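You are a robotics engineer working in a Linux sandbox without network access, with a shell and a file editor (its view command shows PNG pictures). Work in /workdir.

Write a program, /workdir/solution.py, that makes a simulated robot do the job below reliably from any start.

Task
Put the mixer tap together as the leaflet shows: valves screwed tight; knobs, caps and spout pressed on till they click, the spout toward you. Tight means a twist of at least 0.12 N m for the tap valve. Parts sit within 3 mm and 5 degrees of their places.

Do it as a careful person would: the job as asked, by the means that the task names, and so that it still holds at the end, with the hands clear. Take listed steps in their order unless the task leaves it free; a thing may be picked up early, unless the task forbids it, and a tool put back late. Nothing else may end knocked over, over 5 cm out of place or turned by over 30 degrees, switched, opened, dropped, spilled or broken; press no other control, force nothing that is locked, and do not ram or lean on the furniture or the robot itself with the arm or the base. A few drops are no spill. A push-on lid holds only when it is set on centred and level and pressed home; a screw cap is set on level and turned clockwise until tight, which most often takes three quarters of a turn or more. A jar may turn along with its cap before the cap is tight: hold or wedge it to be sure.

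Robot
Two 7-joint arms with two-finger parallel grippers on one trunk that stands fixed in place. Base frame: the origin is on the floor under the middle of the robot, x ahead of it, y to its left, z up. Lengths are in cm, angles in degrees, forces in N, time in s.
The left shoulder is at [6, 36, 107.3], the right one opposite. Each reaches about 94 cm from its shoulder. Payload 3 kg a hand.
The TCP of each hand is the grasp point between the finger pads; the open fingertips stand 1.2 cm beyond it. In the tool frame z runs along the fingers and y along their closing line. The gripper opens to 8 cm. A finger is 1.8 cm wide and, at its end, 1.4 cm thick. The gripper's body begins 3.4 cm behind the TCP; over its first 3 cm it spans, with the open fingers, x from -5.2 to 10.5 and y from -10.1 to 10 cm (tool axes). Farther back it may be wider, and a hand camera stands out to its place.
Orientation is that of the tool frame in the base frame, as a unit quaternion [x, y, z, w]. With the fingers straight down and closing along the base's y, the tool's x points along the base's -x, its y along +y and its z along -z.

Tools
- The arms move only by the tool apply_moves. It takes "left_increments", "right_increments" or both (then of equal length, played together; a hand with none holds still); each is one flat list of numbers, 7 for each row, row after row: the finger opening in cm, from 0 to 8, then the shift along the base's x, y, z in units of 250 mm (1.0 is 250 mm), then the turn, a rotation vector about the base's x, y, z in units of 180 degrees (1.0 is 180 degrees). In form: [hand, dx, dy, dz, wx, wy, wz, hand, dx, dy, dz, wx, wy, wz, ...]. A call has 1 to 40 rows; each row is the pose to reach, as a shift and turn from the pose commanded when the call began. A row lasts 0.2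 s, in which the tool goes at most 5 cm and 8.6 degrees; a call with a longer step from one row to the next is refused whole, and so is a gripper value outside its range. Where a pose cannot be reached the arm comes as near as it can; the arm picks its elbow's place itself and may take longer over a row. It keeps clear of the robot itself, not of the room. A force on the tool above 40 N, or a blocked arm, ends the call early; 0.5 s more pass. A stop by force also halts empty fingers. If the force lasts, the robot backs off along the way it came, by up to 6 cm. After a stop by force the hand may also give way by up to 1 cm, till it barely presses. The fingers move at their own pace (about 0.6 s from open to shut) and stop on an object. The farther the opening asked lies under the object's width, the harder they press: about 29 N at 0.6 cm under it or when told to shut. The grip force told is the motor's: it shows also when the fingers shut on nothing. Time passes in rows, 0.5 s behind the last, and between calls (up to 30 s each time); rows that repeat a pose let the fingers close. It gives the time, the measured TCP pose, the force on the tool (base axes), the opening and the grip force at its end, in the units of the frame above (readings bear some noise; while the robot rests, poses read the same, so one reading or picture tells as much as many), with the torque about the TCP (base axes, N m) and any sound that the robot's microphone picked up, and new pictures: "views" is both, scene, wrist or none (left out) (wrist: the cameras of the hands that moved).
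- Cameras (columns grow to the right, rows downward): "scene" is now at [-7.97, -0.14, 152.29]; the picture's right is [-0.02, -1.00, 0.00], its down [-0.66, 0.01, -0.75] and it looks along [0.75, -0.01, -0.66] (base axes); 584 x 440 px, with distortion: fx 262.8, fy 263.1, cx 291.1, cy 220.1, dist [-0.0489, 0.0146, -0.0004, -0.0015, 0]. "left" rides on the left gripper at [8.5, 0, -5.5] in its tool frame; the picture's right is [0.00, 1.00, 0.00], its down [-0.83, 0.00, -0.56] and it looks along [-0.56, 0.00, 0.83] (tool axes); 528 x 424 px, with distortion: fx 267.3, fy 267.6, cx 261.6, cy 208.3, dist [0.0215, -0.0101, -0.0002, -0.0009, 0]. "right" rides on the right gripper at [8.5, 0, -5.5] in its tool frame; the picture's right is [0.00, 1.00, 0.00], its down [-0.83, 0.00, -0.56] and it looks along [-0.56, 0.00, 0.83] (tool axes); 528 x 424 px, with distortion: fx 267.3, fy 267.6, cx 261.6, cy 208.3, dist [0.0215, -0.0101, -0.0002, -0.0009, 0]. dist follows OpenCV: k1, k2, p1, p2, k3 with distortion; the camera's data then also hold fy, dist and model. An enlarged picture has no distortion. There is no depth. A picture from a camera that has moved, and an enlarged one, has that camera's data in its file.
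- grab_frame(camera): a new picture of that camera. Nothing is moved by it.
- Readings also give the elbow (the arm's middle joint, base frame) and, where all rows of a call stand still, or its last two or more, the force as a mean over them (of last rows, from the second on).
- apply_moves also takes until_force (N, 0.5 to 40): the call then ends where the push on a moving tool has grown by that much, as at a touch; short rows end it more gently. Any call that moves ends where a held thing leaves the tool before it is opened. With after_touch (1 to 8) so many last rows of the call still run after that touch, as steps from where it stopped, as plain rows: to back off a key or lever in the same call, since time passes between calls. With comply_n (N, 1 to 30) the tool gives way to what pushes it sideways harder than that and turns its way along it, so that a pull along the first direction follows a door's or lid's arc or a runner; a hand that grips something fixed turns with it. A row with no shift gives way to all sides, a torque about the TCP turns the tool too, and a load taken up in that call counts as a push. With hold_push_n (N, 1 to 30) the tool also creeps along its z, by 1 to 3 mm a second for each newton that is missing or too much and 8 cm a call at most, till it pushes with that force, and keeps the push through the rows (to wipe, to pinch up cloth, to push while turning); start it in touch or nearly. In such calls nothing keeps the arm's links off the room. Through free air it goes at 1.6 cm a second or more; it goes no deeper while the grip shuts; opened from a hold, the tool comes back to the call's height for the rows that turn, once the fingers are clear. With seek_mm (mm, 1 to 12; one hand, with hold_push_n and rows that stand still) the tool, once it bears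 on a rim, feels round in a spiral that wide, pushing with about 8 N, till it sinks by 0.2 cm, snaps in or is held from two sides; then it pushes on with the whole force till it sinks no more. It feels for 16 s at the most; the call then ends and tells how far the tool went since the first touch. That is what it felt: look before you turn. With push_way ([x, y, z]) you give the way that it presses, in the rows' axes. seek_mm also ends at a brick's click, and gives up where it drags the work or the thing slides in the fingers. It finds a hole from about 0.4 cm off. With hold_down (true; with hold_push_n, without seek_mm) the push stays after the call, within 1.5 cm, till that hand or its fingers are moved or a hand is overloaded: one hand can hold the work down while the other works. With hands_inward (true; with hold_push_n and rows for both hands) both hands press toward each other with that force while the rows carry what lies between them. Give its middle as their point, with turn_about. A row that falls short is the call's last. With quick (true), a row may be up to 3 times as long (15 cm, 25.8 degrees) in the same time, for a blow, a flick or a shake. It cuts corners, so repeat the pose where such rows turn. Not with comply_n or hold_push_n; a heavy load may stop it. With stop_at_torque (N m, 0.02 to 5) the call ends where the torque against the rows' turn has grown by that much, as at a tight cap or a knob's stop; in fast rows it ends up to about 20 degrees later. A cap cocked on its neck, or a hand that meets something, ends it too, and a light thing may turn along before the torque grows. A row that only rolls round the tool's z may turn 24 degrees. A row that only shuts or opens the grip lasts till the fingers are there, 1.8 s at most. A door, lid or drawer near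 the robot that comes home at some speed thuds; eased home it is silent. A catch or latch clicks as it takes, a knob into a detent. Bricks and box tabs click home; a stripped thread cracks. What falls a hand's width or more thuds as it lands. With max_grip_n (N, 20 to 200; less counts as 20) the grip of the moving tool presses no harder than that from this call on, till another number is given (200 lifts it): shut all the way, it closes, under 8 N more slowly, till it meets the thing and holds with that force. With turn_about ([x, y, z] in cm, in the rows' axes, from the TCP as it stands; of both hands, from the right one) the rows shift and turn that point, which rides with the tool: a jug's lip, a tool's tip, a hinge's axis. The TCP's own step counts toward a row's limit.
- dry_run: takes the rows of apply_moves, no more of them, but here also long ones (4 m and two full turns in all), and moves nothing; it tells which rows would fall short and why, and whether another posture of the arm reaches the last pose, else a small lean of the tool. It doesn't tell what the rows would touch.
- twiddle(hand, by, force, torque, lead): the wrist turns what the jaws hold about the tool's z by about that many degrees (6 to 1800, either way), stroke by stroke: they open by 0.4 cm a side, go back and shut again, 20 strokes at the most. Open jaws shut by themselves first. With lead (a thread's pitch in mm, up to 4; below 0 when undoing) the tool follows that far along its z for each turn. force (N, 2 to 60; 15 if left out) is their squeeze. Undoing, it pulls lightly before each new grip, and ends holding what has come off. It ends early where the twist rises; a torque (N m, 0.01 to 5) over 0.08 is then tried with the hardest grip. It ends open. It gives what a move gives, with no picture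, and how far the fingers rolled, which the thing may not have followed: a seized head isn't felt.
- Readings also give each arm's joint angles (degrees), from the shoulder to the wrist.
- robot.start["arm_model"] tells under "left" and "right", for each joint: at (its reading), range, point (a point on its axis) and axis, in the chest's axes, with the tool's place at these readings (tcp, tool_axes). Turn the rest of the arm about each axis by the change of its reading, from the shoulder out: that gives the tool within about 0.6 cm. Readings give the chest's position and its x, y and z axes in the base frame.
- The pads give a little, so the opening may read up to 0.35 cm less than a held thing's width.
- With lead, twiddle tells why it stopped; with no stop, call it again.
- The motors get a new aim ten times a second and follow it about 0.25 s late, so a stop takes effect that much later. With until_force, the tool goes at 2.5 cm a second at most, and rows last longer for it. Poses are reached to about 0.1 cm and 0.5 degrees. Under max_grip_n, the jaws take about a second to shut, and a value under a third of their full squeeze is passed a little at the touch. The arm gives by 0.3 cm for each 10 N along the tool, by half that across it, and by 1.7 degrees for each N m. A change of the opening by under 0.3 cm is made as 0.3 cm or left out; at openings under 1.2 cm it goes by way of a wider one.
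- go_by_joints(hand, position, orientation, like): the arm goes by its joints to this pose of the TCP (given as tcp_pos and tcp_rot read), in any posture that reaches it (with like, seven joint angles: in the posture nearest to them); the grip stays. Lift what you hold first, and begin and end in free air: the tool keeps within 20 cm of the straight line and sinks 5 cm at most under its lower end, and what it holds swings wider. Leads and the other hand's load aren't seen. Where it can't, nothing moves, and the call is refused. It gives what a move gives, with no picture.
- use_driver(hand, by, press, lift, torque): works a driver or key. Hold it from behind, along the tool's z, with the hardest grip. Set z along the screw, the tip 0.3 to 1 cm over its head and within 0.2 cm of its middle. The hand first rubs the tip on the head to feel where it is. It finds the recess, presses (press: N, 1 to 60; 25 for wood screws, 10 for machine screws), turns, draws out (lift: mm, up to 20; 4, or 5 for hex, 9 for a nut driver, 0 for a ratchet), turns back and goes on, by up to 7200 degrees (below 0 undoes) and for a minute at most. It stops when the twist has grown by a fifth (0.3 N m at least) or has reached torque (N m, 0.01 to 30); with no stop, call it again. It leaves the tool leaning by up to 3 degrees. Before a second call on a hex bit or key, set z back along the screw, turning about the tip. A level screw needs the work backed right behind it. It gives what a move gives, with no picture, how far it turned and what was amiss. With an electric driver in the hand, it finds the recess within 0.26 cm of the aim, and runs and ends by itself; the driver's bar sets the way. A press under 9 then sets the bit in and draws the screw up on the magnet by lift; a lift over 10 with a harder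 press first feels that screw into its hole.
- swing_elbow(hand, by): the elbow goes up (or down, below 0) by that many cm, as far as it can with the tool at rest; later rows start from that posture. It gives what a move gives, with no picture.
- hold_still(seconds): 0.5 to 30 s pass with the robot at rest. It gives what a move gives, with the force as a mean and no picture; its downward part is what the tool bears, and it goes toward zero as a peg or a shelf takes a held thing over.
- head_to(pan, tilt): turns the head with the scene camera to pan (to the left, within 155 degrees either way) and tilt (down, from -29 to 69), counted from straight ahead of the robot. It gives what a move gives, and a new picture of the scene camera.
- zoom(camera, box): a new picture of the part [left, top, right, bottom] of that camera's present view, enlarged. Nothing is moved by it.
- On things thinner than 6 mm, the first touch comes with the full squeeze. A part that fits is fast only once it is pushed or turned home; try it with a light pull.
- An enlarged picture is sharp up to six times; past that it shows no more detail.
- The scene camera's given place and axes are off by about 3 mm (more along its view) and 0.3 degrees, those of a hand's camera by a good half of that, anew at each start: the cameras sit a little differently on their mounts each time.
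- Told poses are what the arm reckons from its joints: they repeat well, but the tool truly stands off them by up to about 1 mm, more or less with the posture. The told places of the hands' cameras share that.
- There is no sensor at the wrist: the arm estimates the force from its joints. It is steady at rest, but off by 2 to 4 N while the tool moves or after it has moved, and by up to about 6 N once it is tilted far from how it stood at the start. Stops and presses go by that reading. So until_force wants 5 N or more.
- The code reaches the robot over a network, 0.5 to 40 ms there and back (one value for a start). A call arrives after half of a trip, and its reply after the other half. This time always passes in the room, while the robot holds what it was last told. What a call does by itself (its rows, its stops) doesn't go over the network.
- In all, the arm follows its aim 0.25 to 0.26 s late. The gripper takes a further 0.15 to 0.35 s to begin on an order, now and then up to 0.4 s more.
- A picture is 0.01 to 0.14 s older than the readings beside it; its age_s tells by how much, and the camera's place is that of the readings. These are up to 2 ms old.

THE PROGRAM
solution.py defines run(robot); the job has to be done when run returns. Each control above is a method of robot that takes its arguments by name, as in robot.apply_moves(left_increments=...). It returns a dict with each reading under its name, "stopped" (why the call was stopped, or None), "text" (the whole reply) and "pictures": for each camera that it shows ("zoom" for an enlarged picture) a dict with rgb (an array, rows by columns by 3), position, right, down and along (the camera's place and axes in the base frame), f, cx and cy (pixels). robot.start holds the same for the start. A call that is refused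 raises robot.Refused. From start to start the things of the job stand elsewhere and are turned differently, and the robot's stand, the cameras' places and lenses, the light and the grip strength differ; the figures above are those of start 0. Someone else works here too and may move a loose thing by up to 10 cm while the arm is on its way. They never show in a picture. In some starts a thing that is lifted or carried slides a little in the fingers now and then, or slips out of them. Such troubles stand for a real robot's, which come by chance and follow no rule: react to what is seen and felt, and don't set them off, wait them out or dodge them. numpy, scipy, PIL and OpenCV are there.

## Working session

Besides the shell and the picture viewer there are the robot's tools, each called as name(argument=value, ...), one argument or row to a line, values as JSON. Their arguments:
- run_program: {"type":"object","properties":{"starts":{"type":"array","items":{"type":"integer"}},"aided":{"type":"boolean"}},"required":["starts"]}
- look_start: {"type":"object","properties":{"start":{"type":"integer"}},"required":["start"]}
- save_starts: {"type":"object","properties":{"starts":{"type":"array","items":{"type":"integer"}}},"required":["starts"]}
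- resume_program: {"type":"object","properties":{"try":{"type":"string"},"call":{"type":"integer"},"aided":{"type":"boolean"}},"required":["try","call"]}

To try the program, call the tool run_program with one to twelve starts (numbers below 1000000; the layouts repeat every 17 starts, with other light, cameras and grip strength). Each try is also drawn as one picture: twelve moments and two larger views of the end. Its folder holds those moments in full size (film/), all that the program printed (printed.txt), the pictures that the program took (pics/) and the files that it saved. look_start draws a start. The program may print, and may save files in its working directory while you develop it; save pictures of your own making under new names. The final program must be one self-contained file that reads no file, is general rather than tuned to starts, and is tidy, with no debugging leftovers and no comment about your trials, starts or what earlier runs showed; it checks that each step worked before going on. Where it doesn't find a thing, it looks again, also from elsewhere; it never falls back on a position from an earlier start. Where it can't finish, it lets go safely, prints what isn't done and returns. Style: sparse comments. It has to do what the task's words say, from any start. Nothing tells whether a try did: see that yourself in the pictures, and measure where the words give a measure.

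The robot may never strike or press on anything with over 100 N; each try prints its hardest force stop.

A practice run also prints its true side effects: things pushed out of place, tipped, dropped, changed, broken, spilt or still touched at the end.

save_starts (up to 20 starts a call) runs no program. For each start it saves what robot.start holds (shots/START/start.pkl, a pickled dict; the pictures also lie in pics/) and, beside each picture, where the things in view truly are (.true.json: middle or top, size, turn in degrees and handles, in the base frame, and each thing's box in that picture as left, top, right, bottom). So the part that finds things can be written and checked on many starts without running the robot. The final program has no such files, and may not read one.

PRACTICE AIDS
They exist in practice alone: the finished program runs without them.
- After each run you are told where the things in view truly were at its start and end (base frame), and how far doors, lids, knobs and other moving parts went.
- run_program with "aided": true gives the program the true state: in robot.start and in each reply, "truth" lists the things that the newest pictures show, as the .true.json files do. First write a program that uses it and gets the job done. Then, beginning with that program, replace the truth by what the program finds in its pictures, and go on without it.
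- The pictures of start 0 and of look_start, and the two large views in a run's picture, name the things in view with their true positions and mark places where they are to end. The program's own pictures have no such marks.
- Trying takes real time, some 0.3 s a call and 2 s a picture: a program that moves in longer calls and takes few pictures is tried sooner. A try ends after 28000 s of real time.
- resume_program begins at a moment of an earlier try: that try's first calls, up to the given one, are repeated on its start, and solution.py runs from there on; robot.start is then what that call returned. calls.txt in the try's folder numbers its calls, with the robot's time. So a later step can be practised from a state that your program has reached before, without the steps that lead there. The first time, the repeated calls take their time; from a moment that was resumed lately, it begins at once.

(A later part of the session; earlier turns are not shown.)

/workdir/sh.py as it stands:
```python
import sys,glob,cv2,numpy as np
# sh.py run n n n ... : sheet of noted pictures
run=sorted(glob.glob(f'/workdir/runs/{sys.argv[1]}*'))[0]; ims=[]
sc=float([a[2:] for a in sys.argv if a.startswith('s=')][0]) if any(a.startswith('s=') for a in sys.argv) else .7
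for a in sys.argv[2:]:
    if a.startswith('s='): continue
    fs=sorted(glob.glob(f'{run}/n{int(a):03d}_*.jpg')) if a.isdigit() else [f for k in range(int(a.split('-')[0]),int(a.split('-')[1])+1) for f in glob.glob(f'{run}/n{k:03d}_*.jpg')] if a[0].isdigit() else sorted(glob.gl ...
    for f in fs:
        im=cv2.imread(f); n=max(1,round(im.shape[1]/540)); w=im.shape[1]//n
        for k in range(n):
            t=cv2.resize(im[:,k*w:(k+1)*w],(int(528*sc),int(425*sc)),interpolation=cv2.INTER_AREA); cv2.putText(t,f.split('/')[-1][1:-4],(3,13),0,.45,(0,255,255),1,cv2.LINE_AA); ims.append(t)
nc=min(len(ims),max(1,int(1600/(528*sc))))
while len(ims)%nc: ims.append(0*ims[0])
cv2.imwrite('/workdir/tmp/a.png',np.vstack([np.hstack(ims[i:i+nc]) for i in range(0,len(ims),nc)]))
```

```bash
cd /workdir && cat src/70_plan.py src/50_grips.py
```

```text
# ---------------------------------------------------------------- planning

Way = namedtuple("Way", "cost action hand grip tool")
HOVER, ASTRIDE = 6.0, 5.6
RELAY, HAND_OVER, HOPELESS = 8.0, 12.0, 90.0


def cheapest(ways):
    return min(ways, key=lambda way: way.cost, default=Way(np.inf, None, None, None, None))


class Planner:
    """Chooses the hands, grips and detours that bring one thing to its place."""

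    def __init__(self, bench, hands, step, thing):
        self.bench, self.hands, self.step, self.thing, self.kind = bench, hands, step, thing, step.kind
        self.here, self.there = bench.relief(thing), bench.relief(thing, step.post)
        self.fits, self.spared = {}, {}

    def ways(self, action, hand, grip, poses, relief, hover=HOVER):
        """For each pose of the part the best way to have it there with this grip."""
        turns = spins(self.kind, poses[0])
        tools = [pose @ spin @ grip.pose for pose in poses for spin in turns]
        slack = 0.3 * Z * leaning(self.kind, poses[0])
        cost = hand.rate([tool + slack for tool in tools], grip.wide, relief, hover)
        if poses[0] is self.thing.pose:
            cost += [8 * self.bench.over_ridge(self.thing, tool) + 20 * self.thing.blocks(tool) for tool in tools]
        eyes = np.array([tool.apply(CAMERA.p) + hover * Z for tool in tools])
        aims = np.repeat([pose.apply(self.kind.middle) for pose in poses], len(turns), axis=0)
        sights = aims[:, None] + np.linspace(0.2, 0.8, 15)[:, None] * (eyes - aims)[:, None]
        cost = (cost + 6 * (relief.gap(sights) < 0.5)).reshape(len(poses), -1)
        return [Way(row.min(), action, hand, grip, tools[i * len(turns) + row.argmin()]) for i, row in enumerate(cost)]

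    def direct(self, hand, grip):
        if (hand, grip) not in self.fits:
            height, way = self.bench.release_height(self.step, grip), cheapest([])
            if height <= self.step.high and grip.tilt <= {VALVE: 8, SPOUT: 85, INSERT: 85}.get(self.kind, 50):
                goal = self.bench.goal(self.step, height)
                way = self.ways("fit", hand, grip, [goal], self.there, self.step.clear + 2.5 - height)[0]
            self.fits[hand, grip] = way._replace(cost=way.cost + grip.cost)
        return self.fits[hand, grip]

    def handed(self, hand, grip):
        other, ways = self.hands[hand is self.hands[0]], []
        for second in top_grips(self.kind):
            cost = HAND_OVER + self.direct(other, second).cost
            for a in (0,) if self.kind is SPOUT else (0, 90, 180, 270) if cost < HOPELESS else ():
                spun = Grip(self.kind, Pose(0 * Z, turn(Z, a)) @ second.pose)
                gap = hand_gap(grip, spun)
                if gap > 0.1:
                    ways.append(Way(cost + cramp(gap), "hand over", other, spun, None))
        return cheapest(ways)

    def finish(self, hand, grip):
        if grip.rough:
            return cheapest([])
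        way = self.direct(hand, grip)
        return way if way.cost < HAND_OVER else cheapest([way, self.handed(hand, grip)])

    def takes(self, poses):
        """For each pose, all ways to pick the part up there."""
        columns = [self.ways("pick", hand, grip, poses, self.here)
                   for hand in self.hands for grip in grips_on(self.kind, poses[0])]
        return [[way._replace(cost=way.cost + way.grip.cost) for way in row if way.cost < HOPELESS]
                for row in zip(*columns)]

    def awkward(self, hand, tries):
        """Cost, tool pose and opening for rows of heading, tilt, roll, shifts along x and y, and depth."""
        kind, pose = self.kind, self.thing.pose
        skin = pose.apply(kind.skin[::5])
        floor, height = skin[:, 2].min(), np.ptp(skin[:, 2])
        lowest, highest = (kind.tips, max(kind.tips, height - 0.6)) if upright(pose) else (0.15, 0.3)
        tools, penalties = [], []
        for way, tilt, roll, ahead, side, share in tries:
            askew = 90 if abs(pose.axis[2]) > 0.94 else angle(heading(way + 90), pose.axis * [1, 1, 0])
            askew = min(askew, 180 - askew)
            centre = pose.apply(kind.middle if askew < 15 or kind is not VALVE else 1.4 * Z)
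            tool = from_above(lowest + share * (highest - lowest), tilt)
            ahead *= 0.45 if abs(tilt) < 15 or ahead * tilt < 0 else 0.15
            side *= (3.6 - kind.shape.radius) * (upright(pose) and height < 1.5 * kind.shape.radius)
            tools.append(Pose([*centre[:2], floor], turn(Z, way)) @
                         (about(tool, tool.p, turn(X, roll)) + [ahead, side, 0]))
            penalties.append(abs(tilt) / 14 + abs(roll) / 2.5 + 8 * abs(ahead) + 2.5 * abs(side) +
                             1.5 * share * (highest - lowest) +
                             np.interp(askew, [10, 16, 44, 52, 90], [6, 200, 200, 5, 0]))
        pos, rot = np.array([t.p for t in tools]), np.array([t.r for t in tools])
        local = (skin - pos[:, None]) @ rot
        between = (np.abs(local[..., 0]) < 1.6) & (local[..., 2] < 1.8)
        openings = 2 * np.where(between, np.abs(local[..., 1]), 0).max(1) + 0.8
        room = np.concatenate([self.here.room(pos[k], rot[k], FINE_SKIN + openings[k, None, None] / 2 * FINE_SPREAD)
                               for k in np.array_split(np.arange(len(pos)), len(pos) // 30)])
        beyond = np.maximum(hand.arm.overreach(pos, rot), 0) + np.maximum(openings - 8, 0)
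        return cramp(room) + penalties + 100 * beyond, tools, openings

    def wedged(self, hand):
        """Searches at random for a way to a part that the usual grips can't get at."""
        if norm((self.thing.middle - hand.arm.shoulder)[:2]) > 92:
            return cheapest([])
        random = np.random.default_rng(0)
        low, high = np.array([[-20, -50, -12, -1, -1, 0], [380, 50, 12, 1, 1, 1]])
        tries = random.uniform(low, high, (900, 6))
        for spread in (0.1, 0.07, 0.05, 0.04, 0.03, 0.02, 0.01, 0):
            cost, tools, openings = self.awkward(hand, tries)
            best = np.argsort(cost)[:80]
            if spread < 0.06:
                cost[best] += np.minimum(hand.rate([tools[i] for i in best], 0, self.here, arm_only=True), 150)
                best = best[np.argsort(cost[best])]
            tries = np.repeat(tries[best[:20]], 15, axis=0)
            noise = spread * random.normal(size=tries.shape) * (np.arange(len(tries)) % 15 > 0)[:, None]
            tries = np.clip(tries + noise * (high - low) * [0.5, 1, 2, 3, 2, 2], low, high)
        tool, rough = tools[best[0]], not upright(self.thing.pose)
        held = tool.inverse() @ self.thing.pose
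        grip = Grip(self.kind, (held if rough else centred(self.kind, held)).inverse(), 4, rough)
        grip.wide = openings[best[0]]
        note("wedged", hand.name, cost[best[0]], tries[0], openings[best[0]])
        return Way(cost[best[0]] + grip.cost, "pick", hand, grip, tool)

    def tangled(self, hand):
        """Rough ways to take a fallen spout wherever its tube is free."""
        pose, ways = self.thing.pose, []
        grips = tube_grips(-pose.r[2])
        cost = np.concatenate([hand.rate([pose @ g for g in part], 3.2, self.here) for part in np.array_split(grips, 12)])
        cost += [4 + norm(g.p - SPOUT.middle) / 2 + angle((pose @ g).axis, -Z) / 15 for g in grips]
        for i in np.argsort(cost)[:200]:
            grip, tool = Grip(SPOUT, grips[i], rough=True), pose @ grips[i]
            gap = box_gap([*Gripper(grip.wide).fingers, *Gripper.PALM], grip.pose.local(SPOUT.skin))
            if len(ways) < 8 and gap > 0.4:
                ways.append(Way(cost[i] + 20 * self.thing.blocks(tool), "pick", hand, grip, tool))
        return ways

    def picks(self):
        ways = self.takes([self.thing.pose])[0]
        if cheapest(ways).cost > 14 and self.kind not in (SEAL, RING, SPOUT):
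            ways += [self.wedged(hand) for hand in self.hands]
        if self.kind is SPOUT and not upright(self.thing.pose):
            ways += [way for hand in self.hands for way in self.tangled(hand)]
        return sorted((way for way in ways if way.cost < HOPELESS), key=lambda way: way.cost)

    def spares(self, rest):
        """Poses in which the part may be set down on the way, and the cost from each of them on."""
        if rest is None:
            poses = [self.bench.goal(self.step, -1.56) @ Pose(0 * Z, turn(Z, a)) for a in range(0, 360, 30)]
        else:
            poses = [resting(self.kind, r) + spot for spot in self.bench.free_spots(self.thing, 10)
                     for r in turned(rest, 45)]
            skins = [pose.apply(self.kind.skin[::7]) + 0.4 * Z for pose in poses]
            poses = [p for p, skin in zip(poses, skins) if self.bench.on_table(skin) and self.here.gap(skin[None]) > 0]
        return poses, [min((way.cost + self.finish(way.hand, way.grip).cost for way in row), default=np.inf)
                       for row in (self.takes(poses) if poses else [])]

    def relayed(self, hand, grip):
        rest = self.kind.usual_rest
        if self.kind is SPOUT:
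            rest = min(SPOUT.rests, key=lambda r: (r @ grip.pose).axis[2]) if grip.rough or grip.tilt > 85 else None
        elif abs(grip.tilt - angle(rest.axis, Z)) > 50 or grip.rough:
            rest = self.kind.rest_near(angle(self.thing.pose.axis, Z))
        if rest not in self.spared:
            self.spared[rest] = self.spares(rest)
        poses, costs = self.spared[rest]
        if not poses:
            return cheapest([])
        if self.kind is SPOUT and grip.rough:
            closing = (rest @ grip.pose).r[:, 1]
            poses = [pose @ rest.inverse() @ SPOUT.laid(swing(closing, closing * [1, 1, 0]) @ rest.r) for pose in poses]
        lowest = (poses[0] @ grip.pose).apply(Gripper(grip.wide).skin()[:-len(PALM_SKIN)])[:, 2].min()
        lift = max(0, self.bench.table + 0.03 - lowest) * Z
        ways = self.ways("set down", hand, grip, [pose + lift for pose in poses], self.here)
        return cheapest(way._replace(cost=way.cost + RELAY + cost) for way, cost in zip(ways, costs))

    def needless(self, cost):
        return cost < RELAY + 4 + HAND_OVER * (not upright(self.thing.pose))

    def onward(self, hand, grip):
        """What to do next with the part in this hand."""
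        way = self.finish(hand, grip)
        return way if self.needless(way.cost) else cheapest([way, self.relayed(hand, grip)])

    def begin(self, follows=None):
        """How to pick the part up, with the cost of all that follows."""
        best, picks = cheapest([]), self.picks()
        for follow in follows or (self.finish, self.relayed):
            for way in picks:
                if way.cost < best.cost:
                    best = cheapest([best, way._replace(cost=way.cost + follow(way.hand, way.grip).cost)])
            if self.needless(best.cost):
                break
        return best

    def astride(self, middle, direction):
        """The best way to have the open jaws on either side of a ring, closing along a direction."""
        ways = []
        for hand, grip in itertools.product(self.hands, top_grips(self.kind)):
            offsets = np.array([0, 15, -15, 30, -30] * 2)
            headings = bearing(direction) + offsets + np.repeat([90, -90], 5)
            tools = [Pose(middle, turn(Z, a)) @ grip.pose for a in headings]
            cost = hand.rate(tools, ASTRIDE, self.there) + np.abs(offsets) / 5 + grip.cost
            ways.append(Way(cost.min(), "nudge", hand, grip, tools[cost.argmin()]))
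        return cheapest(ways)

    def meetings(self, giver, way):
        """Poses of the giving hand, low over bare table, at which the other can take the part; the best first."""
        held, taker = giver.load.held, way.hand
        heights = (20, 26) if self.kind is SPOUT else (12, 17, 22)
        tries = list(itertools.product(self.bench.free_spots(self.thing, 5), heights, (60, 90, 120, -60, -90, -120),
                                       (-85, -60, -45, 45, 60, 85), (0,) if self.kind is VALVE else (0, 45, -45, 90)))
        tools = [Pose(spot + height * Z, turn(Z, yaw) @ turn(Y, tilt) @ DOWN @ turn(Z, roll))
                 for spot, height, yaw, tilt, roll in tries]
        takes = [tool @ held @ way.grip.pose for tool in tools]
        cost = giver.rate(tools, giver.opening + 2, self.here, 0) + taker.rate(takes, way.grip.wide, self.here, 0)
        order = [i for i in np.argsort(cost)[:60] if cost[i] < HOPELESS]
        if not order:
            return []
        links = [hand.arm.links(hand.arm.solve(np.array([poses[i].p for i in order]),
                                               np.array([poses[i].r for i in order]))[0])[:, :6]
                 for hand, poses in ((giver, tools), (taker, takes))]
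        apart = np.linalg.norm(links[0][:, :, None] - links[1][:, None], axis=3).min((1, 2))
        cost = cost[order] + 2 * np.maximum(28 - apart, 0) + [tools[i].p[2] / 10 for i in order]
        return [tools[order[i]] for i in np.argsort(cost)]
# ---------------------------------------------------------------- grips

PAD = np.array([0, 0, 0.3])
TIPS = np.array([[-0.85, 0, 1.2], [0.85, 0, 1.2]])


class Grip:
    """The tool's pose in a part's axes. A rough grip is only good for setting the part down elsewhere."""

    def __init__(self, kind, pose, cost=0.0, rough=False):
        self.pose, self.cost, self.rough = pose, cost, rough
        pts = pose.local(kind.skin)
        between = (np.abs(pts - PAD) < [0.9, 4, 0.9]).all(1)
        self.width = 2 * np.abs(pts[between, 1]).max(initial=0)
        self.wide = self.width + 1.3
        self.tilt = angle(pose.axis, -Z)


def centred(kind, held):
    """A part's pose in the tool's axes once the pads have squared it up."""
    height = (PAD - held.p) @ held.axis
    axis, y = unit(held.axis * [1, 0, 1]), Y * (1 if held.r[1, 1] >= 0 else -1)
    foot = (held.p + height * held.axis) * [1, 0, 1] - height * axis
    if kind is SPOUT and abs(held.r[1, 1]) < 0.95:
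        return Pose(foot, swing(held.axis, axis) @ held.r)
    return Pose(foot, np.column_stack([np.cross(y, axis), y, axis]))


def grip_at(point, rot, anchor=PAD):
    return Pose(point - rot @ anchor, rot)


def from_above(tips, tilt):
    """The tool's pose over the origin with the lowest edge of its fingertips at a height."""
    rot = turn(Y, tilt) @ DOWN
    corner = np.array([-0.8 * np.sign(tilt), 0, 1.2])
    anchor = np.array([-0.45 * np.clip(tilt / 20, -1, 1), 0, 0.75])
    return grip_at((tips + (rot @ (anchor - corner))[2]) * Z, rot, anchor)


def end_grips(kind, base, tips):
    tilts = (0,) if kind is VALVE else (0, 6, -6, 12, -12, 20, -20, 27, 34, 41)
    return [Grip(kind, base @ from_above(tips, t), (abs(t) / (7 if kind.soft else 14)) ** 1.5) for t in tilts]


def spout_grips():
    """Grips on the arch and on the riser; those in which the arch hides the foot from the camera cost more."""
    shape, grips = SPOUT.shape, []
    arch = shape.rise * Z + shape.bend * (X - turn(Y, 32) @ X)
    for tilt, flip in itertools.product((0, 8, -8, 16, -16, 25, -25), (0, 180)):
        grips.append(Grip(SPOUT, grip_at(arch, turn(Y, tilt) @ turn(Z, flip) @ DOWN), abs(tilt) / 12 + 14 * bool(flip)))
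    for height, tilt, flip in itertools.product((6, 8), (45, 60, 80), (0, 180)):
        grips.append(Grip(SPOUT, grip_at(height * Z, turn(Y, -tilt) @ turn(Z, flip) @ DOWN), 14))
    return grips


@functools.cache
def top_grips(kind):
    """Grips on a part that stands the right way up."""
    grips = spout_grips() if kind is SPOUT else end_grips(kind, Pose(0 * Z), kind.tips)
    return [g for g in grips if palm_gap(g.pose, kind.skin) > 0.3]


def side_grips(kind, pose):
    """Grips across a part that lies on its side. The insert goes straight in from these; others change hands."""
    floor, grips = pose.apply(kind.skin)[:, 2].min() + 0.13, []
    leans = (-10, -20, -30, -40) if kind is INSERT else (0, 9, 18, 30, 42)
    for hold, flip, lean in itertools.product(kind.holds, (0, 180), leans):
        rot = turn(Z, bearing(pose.r[2])) @ turn(Y, 90 + lean) @ turn(Z, flip) @ DOWN
        tool = grip_at((hold + max(lean, 0) / 55) * Z, rot, 0.5 * Z)
        steep, lowest = -(pose @ tool).axis[2], (pose @ tool).apply(TIPS)[:, 2].min()
        if steep > 0.7:
            back = max(floor - lowest, 0) / steep
            grips.append(Grip(kind, tool + -back * tool.axis, abs(lean) / (5 if kind is VALVE else 15) + 4 * back))
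    return grips


def tube_grips(down):
    """Tool poses, in the spout's axes, across any part of its tube and roughly along a direction."""
    pts, tangents = SPOUT.shape.spine
    places, tools = [(0.7 * Z, Z), *zip(pts[5::6], tangents[5::6])], []
    for (point, tangent), roll, lean in itertools.product(places, range(0, 360, 15), range(-54, 55, 18)):
        y = frame(tangent) @ heading(roll)
        z = turn(y, lean) @ unit(down - y * (down @ y))
        if z @ down > 0.55:
            tools.append(grip_at(point, np.column_stack([np.cross(y, z), y, z]), 0.5 * Z))
    return tools


def on_side(kind, pose):
    return abs(pose.axis[2]) < 0.94 and kind.shape is not O_RING


def leaning(kind, pose):
    return kind.shape is O_RING and abs(pose.axis[2]) < 0.99


def resting(kind, pose):
    """The same pose; a turned part that lies or leans gets its y level and its x upward."""
    if kind is SPOUT or not (on_side(kind, pose) or leaning(kind, pose)):
        return pose
    y = unit(np.cross(pose.axis, Z))
    return Pose(pose.p, np.column_stack([np.cross(y, pose.axis), y, pose.axis]))


def grips_on(kind, pose):
    if on_side(kind, pose):
        return side_grips(kind, pose)
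    top = kind.shape.top
    return top_grips(kind) if pose.axis[2] > 0 else end_grips(kind, Pose(top * Z, turn(Y, 180)), max(0.15, top - 2.2))


def upright(pose):
    return angle(pose.axis, Z) < 20


def spins(kind, pose):
    """The turns about a part's axis under which one grip can be had."""
    if kind is SPOUT or on_side(kind, pose):
        return [Pose(0 * Z)]
    return [Pose(0 * Z, turn(Z, a)) for a in range(0, 360, 180 if leaning(kind, pose) else 15)]


def hand_gap(first, second):
    """The room between two hands that hold a part with these grips, open or shut."""
    gaps = []
    for slack in (0, 1.3):
        pts = first.pose.local(second.pose.apply(Gripper(second.width + slack).skin()))
        fingers, palm = pts[:-len(PALM_SKIN)], pts[-len(PALM_SKIN):]
        boxes = Gripper(first.width + slack).fingers
        gaps += [box_gap(Gripper.PALM + Gripper.WRIST, pts), box_gap(boxes, palm), 8 * box_gap(boxes, fingers)]
    return min(gaps)
```

```bash
cd /workdir && cat src/40_hand.py src/35_room.py; python mkfinal.py
```

```text
# ---------------------------------------------------------------- hands

DOWN, HIGH = np.diag([-1.0, 1.0, -1.0]), 110.0
CAMERA = Pose([8.5, 0, -5.5], unit(np.array([[0, 1, 0], [-0.827, 0, -0.562], [-0.562, 0, 0.827]])).T)


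class Trouble(Exception):
    """A step didn't work out."""


def pad_edges(opening):
    """The edges of the finger pads that the hand's camera sees."""
    pieces = []
    for side in (-1, 1):
        for a, b in (((0.87, 0.93, -0.5), (0.87, 0.93, 0.6)), ((0.87, 1.405, -0.5), (0.87, 1.405, 0.6)),
                     ((-0.87, 0.1, -0.59), (-0.87, 0.7, -0.59)), ((0.87, 0.1, -0.583), (0.87, 0.8, -0.583)),
                     ((0.75, 0.1, 1.02), (0.75, 1.1, 1.02))):
            pieces.append(segment(*((np.array([a, b]) + opening / 2 * Y) * [1, side, 1]), 0.07))
    return joined(pieces)


def zoom_box(pic, camera, point, half):
    """The part of a camera's plain picture that spans half cm around the point."""
    rows, cols = pic["rgb"].shape[:2]
    v = camera.local(point)
    depth = max(v[2], 1.0)
    size = np.clip(pic["f"] * half / depth / rows, 1 / 12, 0.5) * np.array([cols, rows])
    middle = np.clip(pic["f"] * v[:2] / depth + [pic["cx"], pic["cy"]], size, [cols, rows] - size)
    return [float(c) for c in np.concatenate([middle - size, middle + size])]


def rows_through(poses, step):
    """Poses no more than a row apart along straight lines through the given ones."""
    rows = []
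    for a, b in zip(poses, poses[1:]):
        w = rotvec(b.r @ a.r.T)
        count = int(np.ceil(max(1, norm(b.p - a.p) / step, norm(w) / 7.6)))
        rows += [Pose(a.p + s * (b.p - a.p), from_rotvec(s * w) @ a.r) for s in np.arange(1, count + 1) / count]
    return rows


class Hand:
    def __init__(self, robot, readings, name):
        self.robot, self.readings, self.name = robot, readings, name
        self.arm = Arm(robot.start, name)
        self.lens = robot.start["pictures"][name]
        self.mount = CAMERA
        self.grip = min(8.0, self.opening)
        self.load = None
        self.least_opening = self.height_error = 0.0
        self.clicked = self.cramped = self.dropped = False

    def reading(self, key):
        return np.array(self.readings[f"{self.name}_{key}"], float)

    @property
    def pose(self):
        rot = Rotation.from_quat(self.reading("tcp_rot")).as_matrix()
        return Pose(self.reading("tcp_pos") - self.height_error * Z, rot)

    @property
    def joints(self):
        return self.reading("joint angles")

    @property
    def opening(self):
        return float(self.reading("opening"))

    def call(self, control, **arguments):
        reply = getattr(self.robot, control)(**arguments)
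        self.readings.update(reply)
        if reply["stopped"] and "as was asked" not in reply["stopped"] or "heard" in reply["text"]: note("event", self.name, control, reply["stopped"], brief(reply), self.pose.p, self.opening)
        self.clicked |= bool(re.search(r"heard:.*(snap|click)", reply["text"]))
        self.dropped |= "left the tool" in reply["text"]
        return reply

    def move(self, rows, **options):
        return self.call("apply_moves", **{f"{self.name}_increments": np.ravel(rows).astype(float).tolist()}, **options)

    def take_on(self, thing, held):
        """Notes what the jaws have closed on, and its pose in the tool's axes."""
        self.load, self.dropped, thing.held = thing, False, held
        self.least_opening = 0.25 if thing.rough else max(0.25, self.opening - 0.55)

    def play(self, poses, **options):
        """Runs through the poses, one to a row."""
        while True:
            start, rows = self.pose, []
            for pose in poses[:40]:
                w = rotvec(pose.r @ start.r.T)
                if norm(w) > 150:
                    break
                rows.append([self.grip, *((pose.p - start.p) / 25), *(w / 180)])
            poses = poses[len(rows):]
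            reply = self.move(rows, **options)
            if reply["stopped"] or not poses:
                return reply

    def line(self, goal, step=4.0, hold=1, **options):
        return self.play(rows_through([self.pose, goal], step) + [goal] * hold, **options)

    def jaws(self, opening, **options):
        self.grip = float(np.clip(opening, 0, 8))
        return self.move([[self.grip, 0, 0, 0, 0, 0, 0]] * 3, **options)

    def ease(self, opening):
        """Narrows the jaws little by little."""
        self.grip = float(opening)
        steps = [*np.arange(opening, self.opening - 0.3, 0.4)[::-1], opening]
        self.move([[s, 0, 0, 0, 0, 0, 0] for s in steps])

    def shut(self, width):
        """Closes gently at first, since a quick touch flips a rubber seal."""
        if self.opening > width + 1.6:
            self.ease(width + 0.3)
        if self.jaws(0, max_grip_n=20)["stopped"]:
            self.jaws(0)
        self.jaws(0, max_grip_n=200)

    def descend(self, goal, force, step=2.0):
        """Goes straight down on the goal, unless it meets something."""
        drop = self.pose.p[2] - goal.p[2]
        heights = np.linspace(drop, 0, int(np.ceil(max(drop, 0.01) / step)) + 1)[1:]
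        return self.play([goal + h * Z for h in (*heights, 0)], until_force=force)

    def land(self, goal):
        """Goes down on the goal, slowly at the end, and eases off if the fingertips rest on something."""
        rows = [goal + h * Z for h in (2, 1, 0.5, 0.25, 0.1, 0, 0)]
        if not self.play(rows, until_force=12)["stopped"] and self.pose.p[2] > goal.p[2] + 0.1:
            self.line(self.pose + (self.pose.p[2] - goal.p[2]) * Z)

    def route(self, goal, posture):
        """An odd number of poses that sweep round the shoulder from the hand to the goal."""
        start, shoulder = self.pose, self.arm.shoulder
        roll = self.arm.roll_between(self.joints, posture)
        lean = rotvec(swing(start.axis, goal.axis))
        roll += wrap(twist(start.r, goal.r) - roll)
        ends = np.array([[bearing(p - shoulder), norm((p - shoulder)[:2]), p[2]] for p in (start.p, goal.p)])
        length = np.hypot(np.radians(np.ptp(ends[:, 0])) * ends[:, 1].max(), np.ptp(ends[:, 1]))
        rows = int(np.ceil(max(1, length / self.stride, np.hypot(roll, norm(lean)) / 7.4)))
        sweep = []
        for s in np.linspace(0, 1, 2 * rows + 1):
            way, radius, height = ends[0] + s * (ends[1] - ends[0])
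            rot = from_rotvec(s * lean) @ start.r @ turn(Z, s * roll)
            sweep.append(Pose([*(shoulder + radius * heading(way))[:2], height], rot))
        return sweep

    @property
    def stride(self):
        return 3.0 if self.load else 3.9

    def skin(self):
        skin = Gripper(max(self.opening, self.grip)).skin()
        return skin if self.load is None else np.vstack([skin, self.load.held.apply(self.load.kind.skin[::3])])

    def rate(self, poses, opening, relief, hover=6.0, arm_only=False):
        """The cost of each tool pose in room, strain and turning; infinite out of reach."""
        pos, rot = np.array([p.p for p in poses]), np.array([p.r for p in poses])
        cost = np.full(len(poses), np.inf)
        near = np.flatnonzero(self.arm.overreach(pos, rot) < 0.5)
        if len(near):
            q, reached = self.arm.solve(pos[near], rot[near])
            near, q = near[reached], q[reached]
        if len(near):
            high, reached = self.arm.solve(pos[near] + hover * Z, rot[near], q)
            near, q, high = near[reached], q[reached], high[reached]
        if len(near):
            spare = np.minimum(np.minimum(q, high) - self.arm.low, self.arm.high - np.maximum(q, high))
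            strain = (np.maximum(0, 1 - spare / 14) ** 2) @ [4, 4, 4, 3, 4, 4, 6] + (q[:, 2] / 30) ** 2
            turning = np.abs(q[:, 6] - self.joints[6]) / 300
            room = self.arm.room(q, relief)
            if not arm_only:
                room = np.minimum(room, relief.room(pos[near], rot[near], Gripper(opening).skin()))
            cost[near] = strain + turning + cramp(room)
        return cost

    def plot(self, goal, relief):
        """The lowest sweep to the goal that clears the relief, and the postures along it."""
        posture, reached = self.arm.solve(goal.p[None], goal.r[None])
        if not reached[0]:
            raise Trouble(f"out of the {self.name} arm's reach")
        sweep = self.route(goal, posture[0])
        levels = (min if self.load else max)(goal.p[2], self.pose.p[2]) + np.array([0, 2, 4, 6, 8, 11, 14, 19, 25])
        guess, options = np.linspace(self.joints, posture[0], len(sweep)).repeat(len(levels), 0), []
        for drawn_in in (False, True):
            poses = [self.arm.within_reach(Pose([*s.p[:2], level], s.r), level if drawn_in else s.p[2])
                     for s in sweep for level in levels]
            pos, rot = np.array([p.p for p in poses]), np.array([p.r for p in poses])
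            q = self.arm.solve(pos, rot, guess)[0]
            room = np.minimum(relief.room(pos, rot, self.skin()), self.arm.room(q, relief)).reshape(len(sweep), -1)
            lowest = np.argmax(room >= np.minimum(room.max(1, keepdims=True), 1.5 if len(sweep) > 3 else 0.5), axis=1)
            chosen = [i * len(levels) + lowest[max(i - 2, 0):i + 3].max() for i in range(0, len(sweep), 2)]
            options.append((room[1:-1].max(1).min(), [poses[i] for i in chosen], q[chosen]))
            if options[-1][0] >= 1:
                break
        room, poses, q = max(options, key=lambda option: option[0])
        if room <= 0:
            raise Trouble(f"no free way for the {self.name} hand")
        return poses, q

    def follow(self, sweep, goal):
        rows = rows_through([self.pose, self.pose, *sweep, goal, goal], self.stride + 0.3)
        reply = self.play(rows)
        if reply["stopped"] or not self.at(goal, 1):
            note("travel", brief(reply), self.pose.p - goal.p, self.joints)
            if not (self.load and reply["stopped"]):
                last = np.argmin([norm(row.p - self.pose.p) + norm(row.r - self.pose.r) * 20 for row in rows])
                self.play(rows_through([self.pose, *rows[last::-1]], 4.2))
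            self.cramped = not reply["stopped"]
            raise Trouble(f"the {self.name} hand didn't get there")

    def fly(self, goal, relief):
        """Goes by the joints, high over everything, to above the goal. This also puts the elbow back up."""
        ends = [self.arm.within_reach(Pose([*p.p[:2], max(p.p[2], HIGH)], p.r), HIGH - 3) for p in (self.pose, goal)]
        if not self.at(ends[0], 3):
            self.play(rows_through([self.pose, *self.plot(ends[0], relief)[0], ends[0]], 4.2))
        posture, reached = self.arm.solve(ends[1].p[None], ends[1].r[None])
        q = np.linspace(self.joints, posture[0], 30)
        pos, rot = self.arm.forward(q)[:2]
        room = min(relief.room(pos, rot, self.skin()).min(), self.arm.room(q, relief).min())
        note("fly", self.name, reached[0], room, self.joints.round(), posture[0].round())
        if reached[0] and room >= 2:
            if abs(self.opening - self.grip) > 0.5 and not self.load:
                self.jaws(self.grip)
            with contextlib.suppress(self.robot.Refused):
                self.call("go_by_joints", hand=self.name, position=ends[1].p.tolist(),
                          orientation=Rotation.from_matrix(ends[1].r).as_quat().tolist(), like=posture[0].tolist())
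                self.cramped = False
                note("flown", self.joints.round())

    def travel(self, goal, relief):
        """Goes to the goal. A sweep with the upper arm upright would twist the shoulder, so it goes by the joints."""
        sweep, q = self.plot(goal, relief)
        singular = np.abs(q[:, 1]).min() < 10 < np.ptp(q[:, 0] + q[:, 2])
        if self.cramped or self.droop > (50 if self.load else 20) or singular and not self.load:
            self.fly(goal, relief)
            sweep, q = self.plot(goal, relief)
        self.follow(sweep, goal)

    @property
    def droop(self):
        """How far the elbow has swung from where the plans expect it."""
        return abs(self.joints[2] - self.arm.solve(self.pose.p[None], self.pose.r[None])[0][0, 2])

    def mind_forearm(self, goal, relief):
        if self.arm.room(self.joints[None], relief, goal.p - self.pose.p)[0] < 0.75 and self.droop > 8:
            self.cramped = True
            raise Trouble(f"the {self.name} forearm hangs too low")

    def at(self, goal, within):
        return norm(self.pose.p - goal.p) < within and norm(rotvec(self.pose.r @ goal.r.T)) < 3

    def seek(self):
        """Feels a jammed part into its hole."""
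        reply = self.line(self.pose, hold=2, hold_push_n=9, seek_mm=2, push_way=[0, 0, -1])
        note("seek", brief(reply), self.pose.p, self.reading("wrist_force"))

    def press(self):
        """Pushes straight down, harder and harder; tells whether a part clicked."""
        for force in (18, 26, 30):
            if not self.clicked:
                reply = self.line(self.pose, hold=11, hold_push_n=force, push_way=[0, 0, -1], comply_n=4)
                note("press", force, brief(reply), self.pose.p, self.reading("wrist_force"))
        return self.clicked

    def look(self, point, half):
        tool = self.pose
        camera = tool @ self.mount
        reply = self.robot.zoom(camera=self.name, box=zoom_box(self.lens, camera, point, half))
        view = View(reply["pictures"]["zoom"])
        view.pos, view.axes = camera.p, camera.r.T
        view.screens = [(tool, Gripper(self.opening))]
        return view

    def calibrate(self):
        """Finds how the camera sits on its mount from the pads, which it sees at two openings."""
        shots = []
        for opening, sides in ((7.0, (-1, 1)), (2.0, (0,))):
            self.jaws(opening)
            self.jaws(opening)
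            for side in sides:
                view = self.look(self.pose.apply([0.1, side * (opening / 2 + 0.6), 0.15]), 1.5 if side else 2.2)
                view.pos, view.axes = CAMERA.p, CAMERA.r.T
                pts, tangents = pad_edges(self.opening)
                shown = view.inside(view.project(pts))
                shots.append((view, pts[shown], tangents[shown]))
        shifts = grid(0.6, 0.6, 0.6, step=0.04)
        votes = sum(view.support(pts[::3], tangents[::3], 5, shifts).sum(1) for view, pts, tangents in shots)
        x = np.concatenate([shifts[np.argmax(votes)], np.zeros(3)])
        items = [(view, lambda y, p=pts, t=tangents: (Pose(y[:3], from_rotvec(y[3:])).apply(p), t))
                 for view, pts, tangents in shots]
        for reach in (12, 8, 5, 3, 3, 2):
            x = polish(items, x, [1, 1, 1, 0.2, 0.01, 0.2], reach)
        self.mount = Pose(x[:3], from_rotvec(x[3:])).inverse() @ CAMERA
        note("mount", self.name, x, pics=[(v, m(x)[0]) for v, m in items])
# ---------------------------------------------------------------- clearance

class Gripper(Blocks):
    """The hand as boxes in the tool's axes, for a given opening."""
    FINGER = [((-0.9, 0, -0.6), (0.9, 1.42, 1.2)), ((-1, 0.6, -1.6), (1, 2.0, -0.6)),
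              ((-1.1, 0.6, -3.4), (1.1, 2.7, -1.6))]
    PALM = [((-2.0, -10.2, -5), (2.0, 10.2, -3.4)), ((-2.7, -10.4, -10), (2.7, 10.4, -5)),
            ((-5.2, -1.65, -8.6), (-2.7, 1.65, -3.95)), ((6.9, -1.4, -7.7), (10.5, 1.4, -4.0)),
            ((2.7, -0.8, -10), (7.5, 0.8, -7))]
    WRIST = [((-4.5, -2.6, -26), (4.5, 2.6, -10)), ((-3.2, -11, -17), (3.2, 11, -10))]

    def __init__(self, opening):
        right = np.array(self.FINGER) + opening / 2 * Y
        self.fingers = np.vstack([right, np.sort(right * [1, -1, 1], axis=1)])
        super().__init__(np.vstack([self.fingers, self.PALM[:2]]) + [[-0.03], [0.03]])

    def skin(self):
        return np.vstack([box_skin(self.fingers, 0.7), PALM_SKIN])


def box_gap(boxes, pts):
    low, high = np.asarray(boxes, float).transpose(1, 0, 2)[:, :, None]
    return float(np.linalg.norm(np.maximum(np.maximum(low - pts, pts - high), 0), axis=2).min())


def palm_gap(tool, pts):
    return box_gap(Gripper.PALM + Gripper.WRIST, tool.local(pts))


def box_skin(boxes, spacing):
    out = []
    for low, high in np.asarray(boxes, float):
        counts = np.ceil((high - low) / spacing).astype(int)
        cells = np.array(list(itertools.product(*[range(c + 1) for c in counts]))) / counts
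        out.append(low + (high - low) * cells[((cells == 0) | (cells == 1)).any(1)])
    return np.vstack(out)


PALM_SKIN = np.vstack([box_skin(Gripper.PALM, 1.0), box_skin(Gripper.WRIST, 2.0)])
FINE_FINGERS = box_skin(Gripper(0.01).fingers, 0.5)
FINE_SKIN = np.vstack([FINE_FINGERS, box_skin(Gripper.PALM, 0.45), box_skin(Gripper.WRIST, 1.5)])
FINE_SPREAD = np.pad(np.sign(FINE_FINGERS) * Y, ((0, len(FINE_SKIN) - len(FINE_FINGERS)), (0, 0)))


def cramp(room):
    """The cost of working with so little room."""
    return np.interp(room, [-2, -0.01, 0, 0.25, 0.5, 0.75, 1, 1.5, 2, 3], [400, 100, 40, 14, 6, 3, 1.6, 0.6, 0.2, 0])


class Relief:
    """A height map of all that stands on the table, which tells how much room a shape has."""
    CELL, ORIGIN, SIZE = 0.125, np.array([5.0, -85.0]), (1360, 1040)
    GAPS = (0.125, 0.25, 0.375, 0.5, 0.75, 1.0, 1.5, 2.0, 3.0)

    def __init__(self, table):
        self.table = table
        self.heights = np.zeros(self.SIZE, np.float32)
        self.layers = None

    def cells(self, pts):
        index = np.round((pts[..., :2] - self.ORIGIN) / self.CELL).astype(int)
        return np.clip(index[..., 1], 0, self.SIZE[0] - 1), np.clip(index[..., 0], 0, self.SIZE[1] - 1)

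    def add(self, pts):
        np.maximum.at(self.heights, self.cells(pts), pts[:, 2])
        self.layers = None

    def gap(self, pts):
        """For each row of points the gap to the relief, up to 3; below 0 if they meet."""
        if self.layers is None:
            self.layers = [cv2.morphologyEx(self.heights, cv2.MORPH_CLOSE, np.ones((5, 5), np.uint8))]
            for before, gap in zip((0,) + self.GAPS, self.GAPS):
                size = 2 * round((gap - before) / self.CELL) + 1
                disc = cv2.getStructuringElement(cv2.MORPH_ELLIPSE, (size, size))
                self.layers.append(cv2.dilate(self.layers[-1], disc) + 0.85 * (gap - before))
        cells, z = self.cells(pts), pts[..., 2]
        depth = np.maximum(np.maximum(self.layers[0][cells], self.table) - z, 0).sum(1)
        gaps = np.where(depth > 0, -0.02 - 0.05 * np.sqrt(depth), 0)
        free = np.flatnonzero(depth == 0)
        for gap, layer in zip(self.GAPS, self.layers[1:]):
            free = free[(z[free] > layer[cells[0][free], cells[1][free]]).all(1)]
            gaps[free] = gap
        return gaps

    def room(self, pos, rot, skin):
        """The gap for each pose of a hand, whose palm also keeps off the table."""
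        pts = pos[:, None] + skin @ rot.transpose(0, 2, 1)
        return np.minimum(self.gap(pts), np.where(skin[..., 2] < -3.3, pts[..., 2], np.inf).min(1) - self.table)


def clutter(view, tap, known):
    """A relief of whatever else stands on the table. known: points on the things that are accounted for."""
    relief, cell = Relief(tap.p[2]), 2 * Relief.CELL
    rows, cols = np.indices(np.array(Relief.SIZE) // 2)
    ground = np.dstack([np.dstack([cols, rows]) * cell + Relief.ORIGIN, np.full(rows.shape, relief.table)])

    def cells(pts):
        return tuple(index // 2 for index in relief.cells(pts))

    def morph(mask, operation, cm):
        size = 2 * round(cm / cell / 2) + 1
        return cv2.morphologyEx(mask, operation, cv2.getStructuringElement(cv2.MORPH_ELLIPSE, (size, size)))

    px = view.project(ground)
    colour = sample(view.log(2.0), px)
    warmth = colour[..., 0] - colour[..., 2]
    warm = warmth > 0.8 * np.median(warmth[cells(tap.apply(grid(12, 25, 0, step=1)))])
    ours, heights = np.zeros(rows.shape, np.uint8), np.zeros(rows.shape, np.float32)
    ours[cells(view.on_level(view.project(known), relief.table))] = 1
    ours = morph(ours, cv2.MORPH_DILATE, 2.5)
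    wood = sample(view.paint("wood"), px) > 0.5
    labels = cv2.connectedComponents(morph(ours | (wood & warm), cv2.MORPH_OPEN, 6))[1]
    level = tap.local(ground)[..., :2]
    low, high = np.percentile(level[(labels == max(labels[cells(tap.p)], 1)) & (ours == 0)], [0.4, 99.6], axis=0)
    table = ((level > low + [2, 0]) & (level < high)).all(2).astype(np.uint8)
    shown = morph((sample(view.rgb, px).max(2) > 0).astype(np.uint8), cv2.MORPH_ERODE, 1.5)
    other = morph(morph(1 - (ours | wood), cv2.MORPH_OPEN, 0.5), cv2.MORPH_CLOSE, 4)
    standing = other & morph(table, cv2.MORPH_ERODE, 5) & shown
    for height in range(2, 30, 2):
        heights[standing > 0] = relief.table + max(height, 6)
        standing &= other[cells(view.on_level(view.project(ground + height * Z), relief.table))]
        if height % 4 == 0 and height > 6:
            standing = morph(standing, cv2.MORPH_ERODE, 1)
    relief.heights = heights.repeat(2, 0).repeat(2, 1)
    return relief
undefined: []
never used: ['run']
attrs never read: []
unused in edges {'eye', 'spacing'}
long: [(706, 124), (1720, 122)]
2598 lines; suspicious: []
```

```bash
cd /workdir && ls runs | tail -14; grep -n -E "jumper|DROP|TROUBLE" runs/051_start66/notes.txt | cut -c1-230 | head -50
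```

```text
049_start54
049_start56
050_start62
050_start63
050_start64
050_start65
050_start66
050_start67
051_start62
051_start63
051_start64
051_start65
051_start66
051_start67
17:17 found washer jumper 0.595 [58.159 -1.35  74.018] [-0.  0.  1.]
24:24 found washer jumper 0.552 [88.829 11.899 74.018] [-0.  0.  1.]
45:45 DROP tap valve 6 [38.132  4.351 80.788] 0.0
46:46 TROUBLE the tap valve slipped out of the hand
94:94 TROUBLE the spout collar slipped out of the hand
111:111 plan washer jumper 0.286 ('left', 0.0, False) q=[-8, 0] mb=569 t=455 real=1045 cpu=317
112:112 sight washer jumper 0.673 [58.226 -1.309 74.013] [ 0.067  0.041 -0.004] [0. 0. 1.] TRUE d[ 0.07  0.01 -0.06] tilt 0
116:116 held washer jumper 0.5 [0.026 0.    2.775] 0.642 [ 0.019 -0.004  2.775] [ 0.005 -0.    -1.   ] 0.681 [ 0.024 -0.004  2.74 ] [ 0.031  0.001 -1.   ] TRUE d[ 0.06  0.01 -0.04] tilt 0 x [0.707 0.707 0.005]
119:119 after washer jumper 0.596 0.957 [-0.097 -0.082 -1.411] [0.005 0.01  1.   ] TRUE d[0.15 0.15 0.12] tilt 0
121:121 plan washer jumper 6.559 ('left', 26.999999999999996, False) q=[-7, 0] mb=569 t=488 real=1078 cpu=321
122:122 sight washer jumper 0.602 [88.772 11.939 74.014] [-0.057  0.04  -0.004] [0. 0. 1.] TRUE d[ 0.03 -0.04 -0.06] tilt 0
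126:126 held washer jumper 0.48 [-1.4    0.     2.625] 0.167 [-1.433 -0.     2.623] [ 0.457 -0.001 -0.889] 0.359 [-1.959 -0.005  3.026] [ 0.447 -0.002 -0.895] TRUE d[ 0.13  0.   -0.05] tilt 0 x [ 0.774 -0.445  0.451]
130:130 after washer jumper 0.398 0.96 [-0.047  0.102 -1.003] [-0.01   0.024  1.   ] TRUE d[-0.    0.07 -0.08] tilt 19
139:139 TROUBLE the valve seal slipped out of the hand
173:173 TROUBLE the valve seal can't be found
201:201 TROUBLE the valve seal can't be found
235:235 TROUBLE the valve seal can't be found
267:267 TROUBLE the valve seal can't be found
299:299 TROUBLE the valve seal can't be found
327:327 TROUBLE the valve seal can't be found
357:357 TROUBLE the valve seal can't be found
```

```bash
cd /workdir && sed -n 120,140p runs/051_start66/notes.txt | cut -c1-260; python sh.py 051_start66 122-130 s=1 && echo ok; grep -h "after washer jumper" runs/04[5-9]*/notes.txt runs/05*/notes.txt | awk '{print $NF}' | sort | uniq -c
```

```text
120 seated True True True
121 plan washer jumper 6.559 ('left', 26.999999999999996, False) q=[-7, 0] mb=569 t=488 real=1078 cpu=321
122 sight washer jumper 0.602 [88.772 11.939 74.014] [-0.057  0.04  -0.004] [0. 0. 1.] TRUE d[ 0.03 -0.04 -0.06] tilt 0
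123 down [-0.021 -0.044 -0.058] 2.0 [-1.7 -1.2  1.3] False
124 grip 0.48 0.6 38.8
125 onward fit 0.338
126 held washer jumper 0.48 [-1.4    0.     2.625] 0.167 [-1.433 -0.     2.623] [ 0.457 -0.001 -0.889] 0.359 [-1.959 -0.005  3.026] [ 0.447 -0.002 -0.895] TRUE d[ 0.13  0.   -0.05] tilt 0 x [ 0.774 -0.445  0.451]
127 slid [-0.273  0.164 -0.61 ]
128 mark 0.609 [-0.031  0.065 -0.006]
129 in ["stopped in row 6 (left hand): the force on the tool changed by as much as was asked; the commanded pose now lies on the row's line, as far along as the tool got"] [-0.015 -0.04  -0.322] -1.0 [-0.2 -1.3  1.8] TRUE d[ 0.34 -0.25  0.64] tilt 0
130 after washer jumper 0.398 0.96 [-0.047  0.102 -1.003] [-0.01   0.024  1.   ] TRUE d[-0.    0.07 -0.08] tilt 19
131 seated True True True
132 plan valve seal 3.261 ('left', 0.0, False) q=[12, 0] mb=569 t=513 real=1115 cpu=329
133 sight valve seal 0.516 [50.814 -8.677 76.229] [0.126 0.141 0.011] [ 0. -0.  1.] TRUE d[ 0.09 -0.12 -0.03] tilt 0
134 down [ 0.076  0.027 -0.001] 0.75 [-0.5 -1.6  1.5] False
135 grip 1.26 3.02 39.3
136 onward fit 0.204
137 event left apply_moves stopped in row 8 (left hand): the held thing left the tool; the commanded pose is now the measured one ['stopped in row 8 (left hand): the held thing left the tool; the commanded pose is now the measured one'] [61.41  -1.18  82.428] 
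138 travel ['stopped in row 8 (left hand): the held thing left the tool; the commanded pose is now the measured one'] [-15.378 -19.956  -4.099] [  25.5   39.6    9.2   99.6   -8.8   41.3 -165.9]
139 TROUBLE the valve seal slipped out of the hand
140 hunt [61.47  -0.743 74.018] ['valve seal']
ok
     56 0
      1 105
      1 19
```

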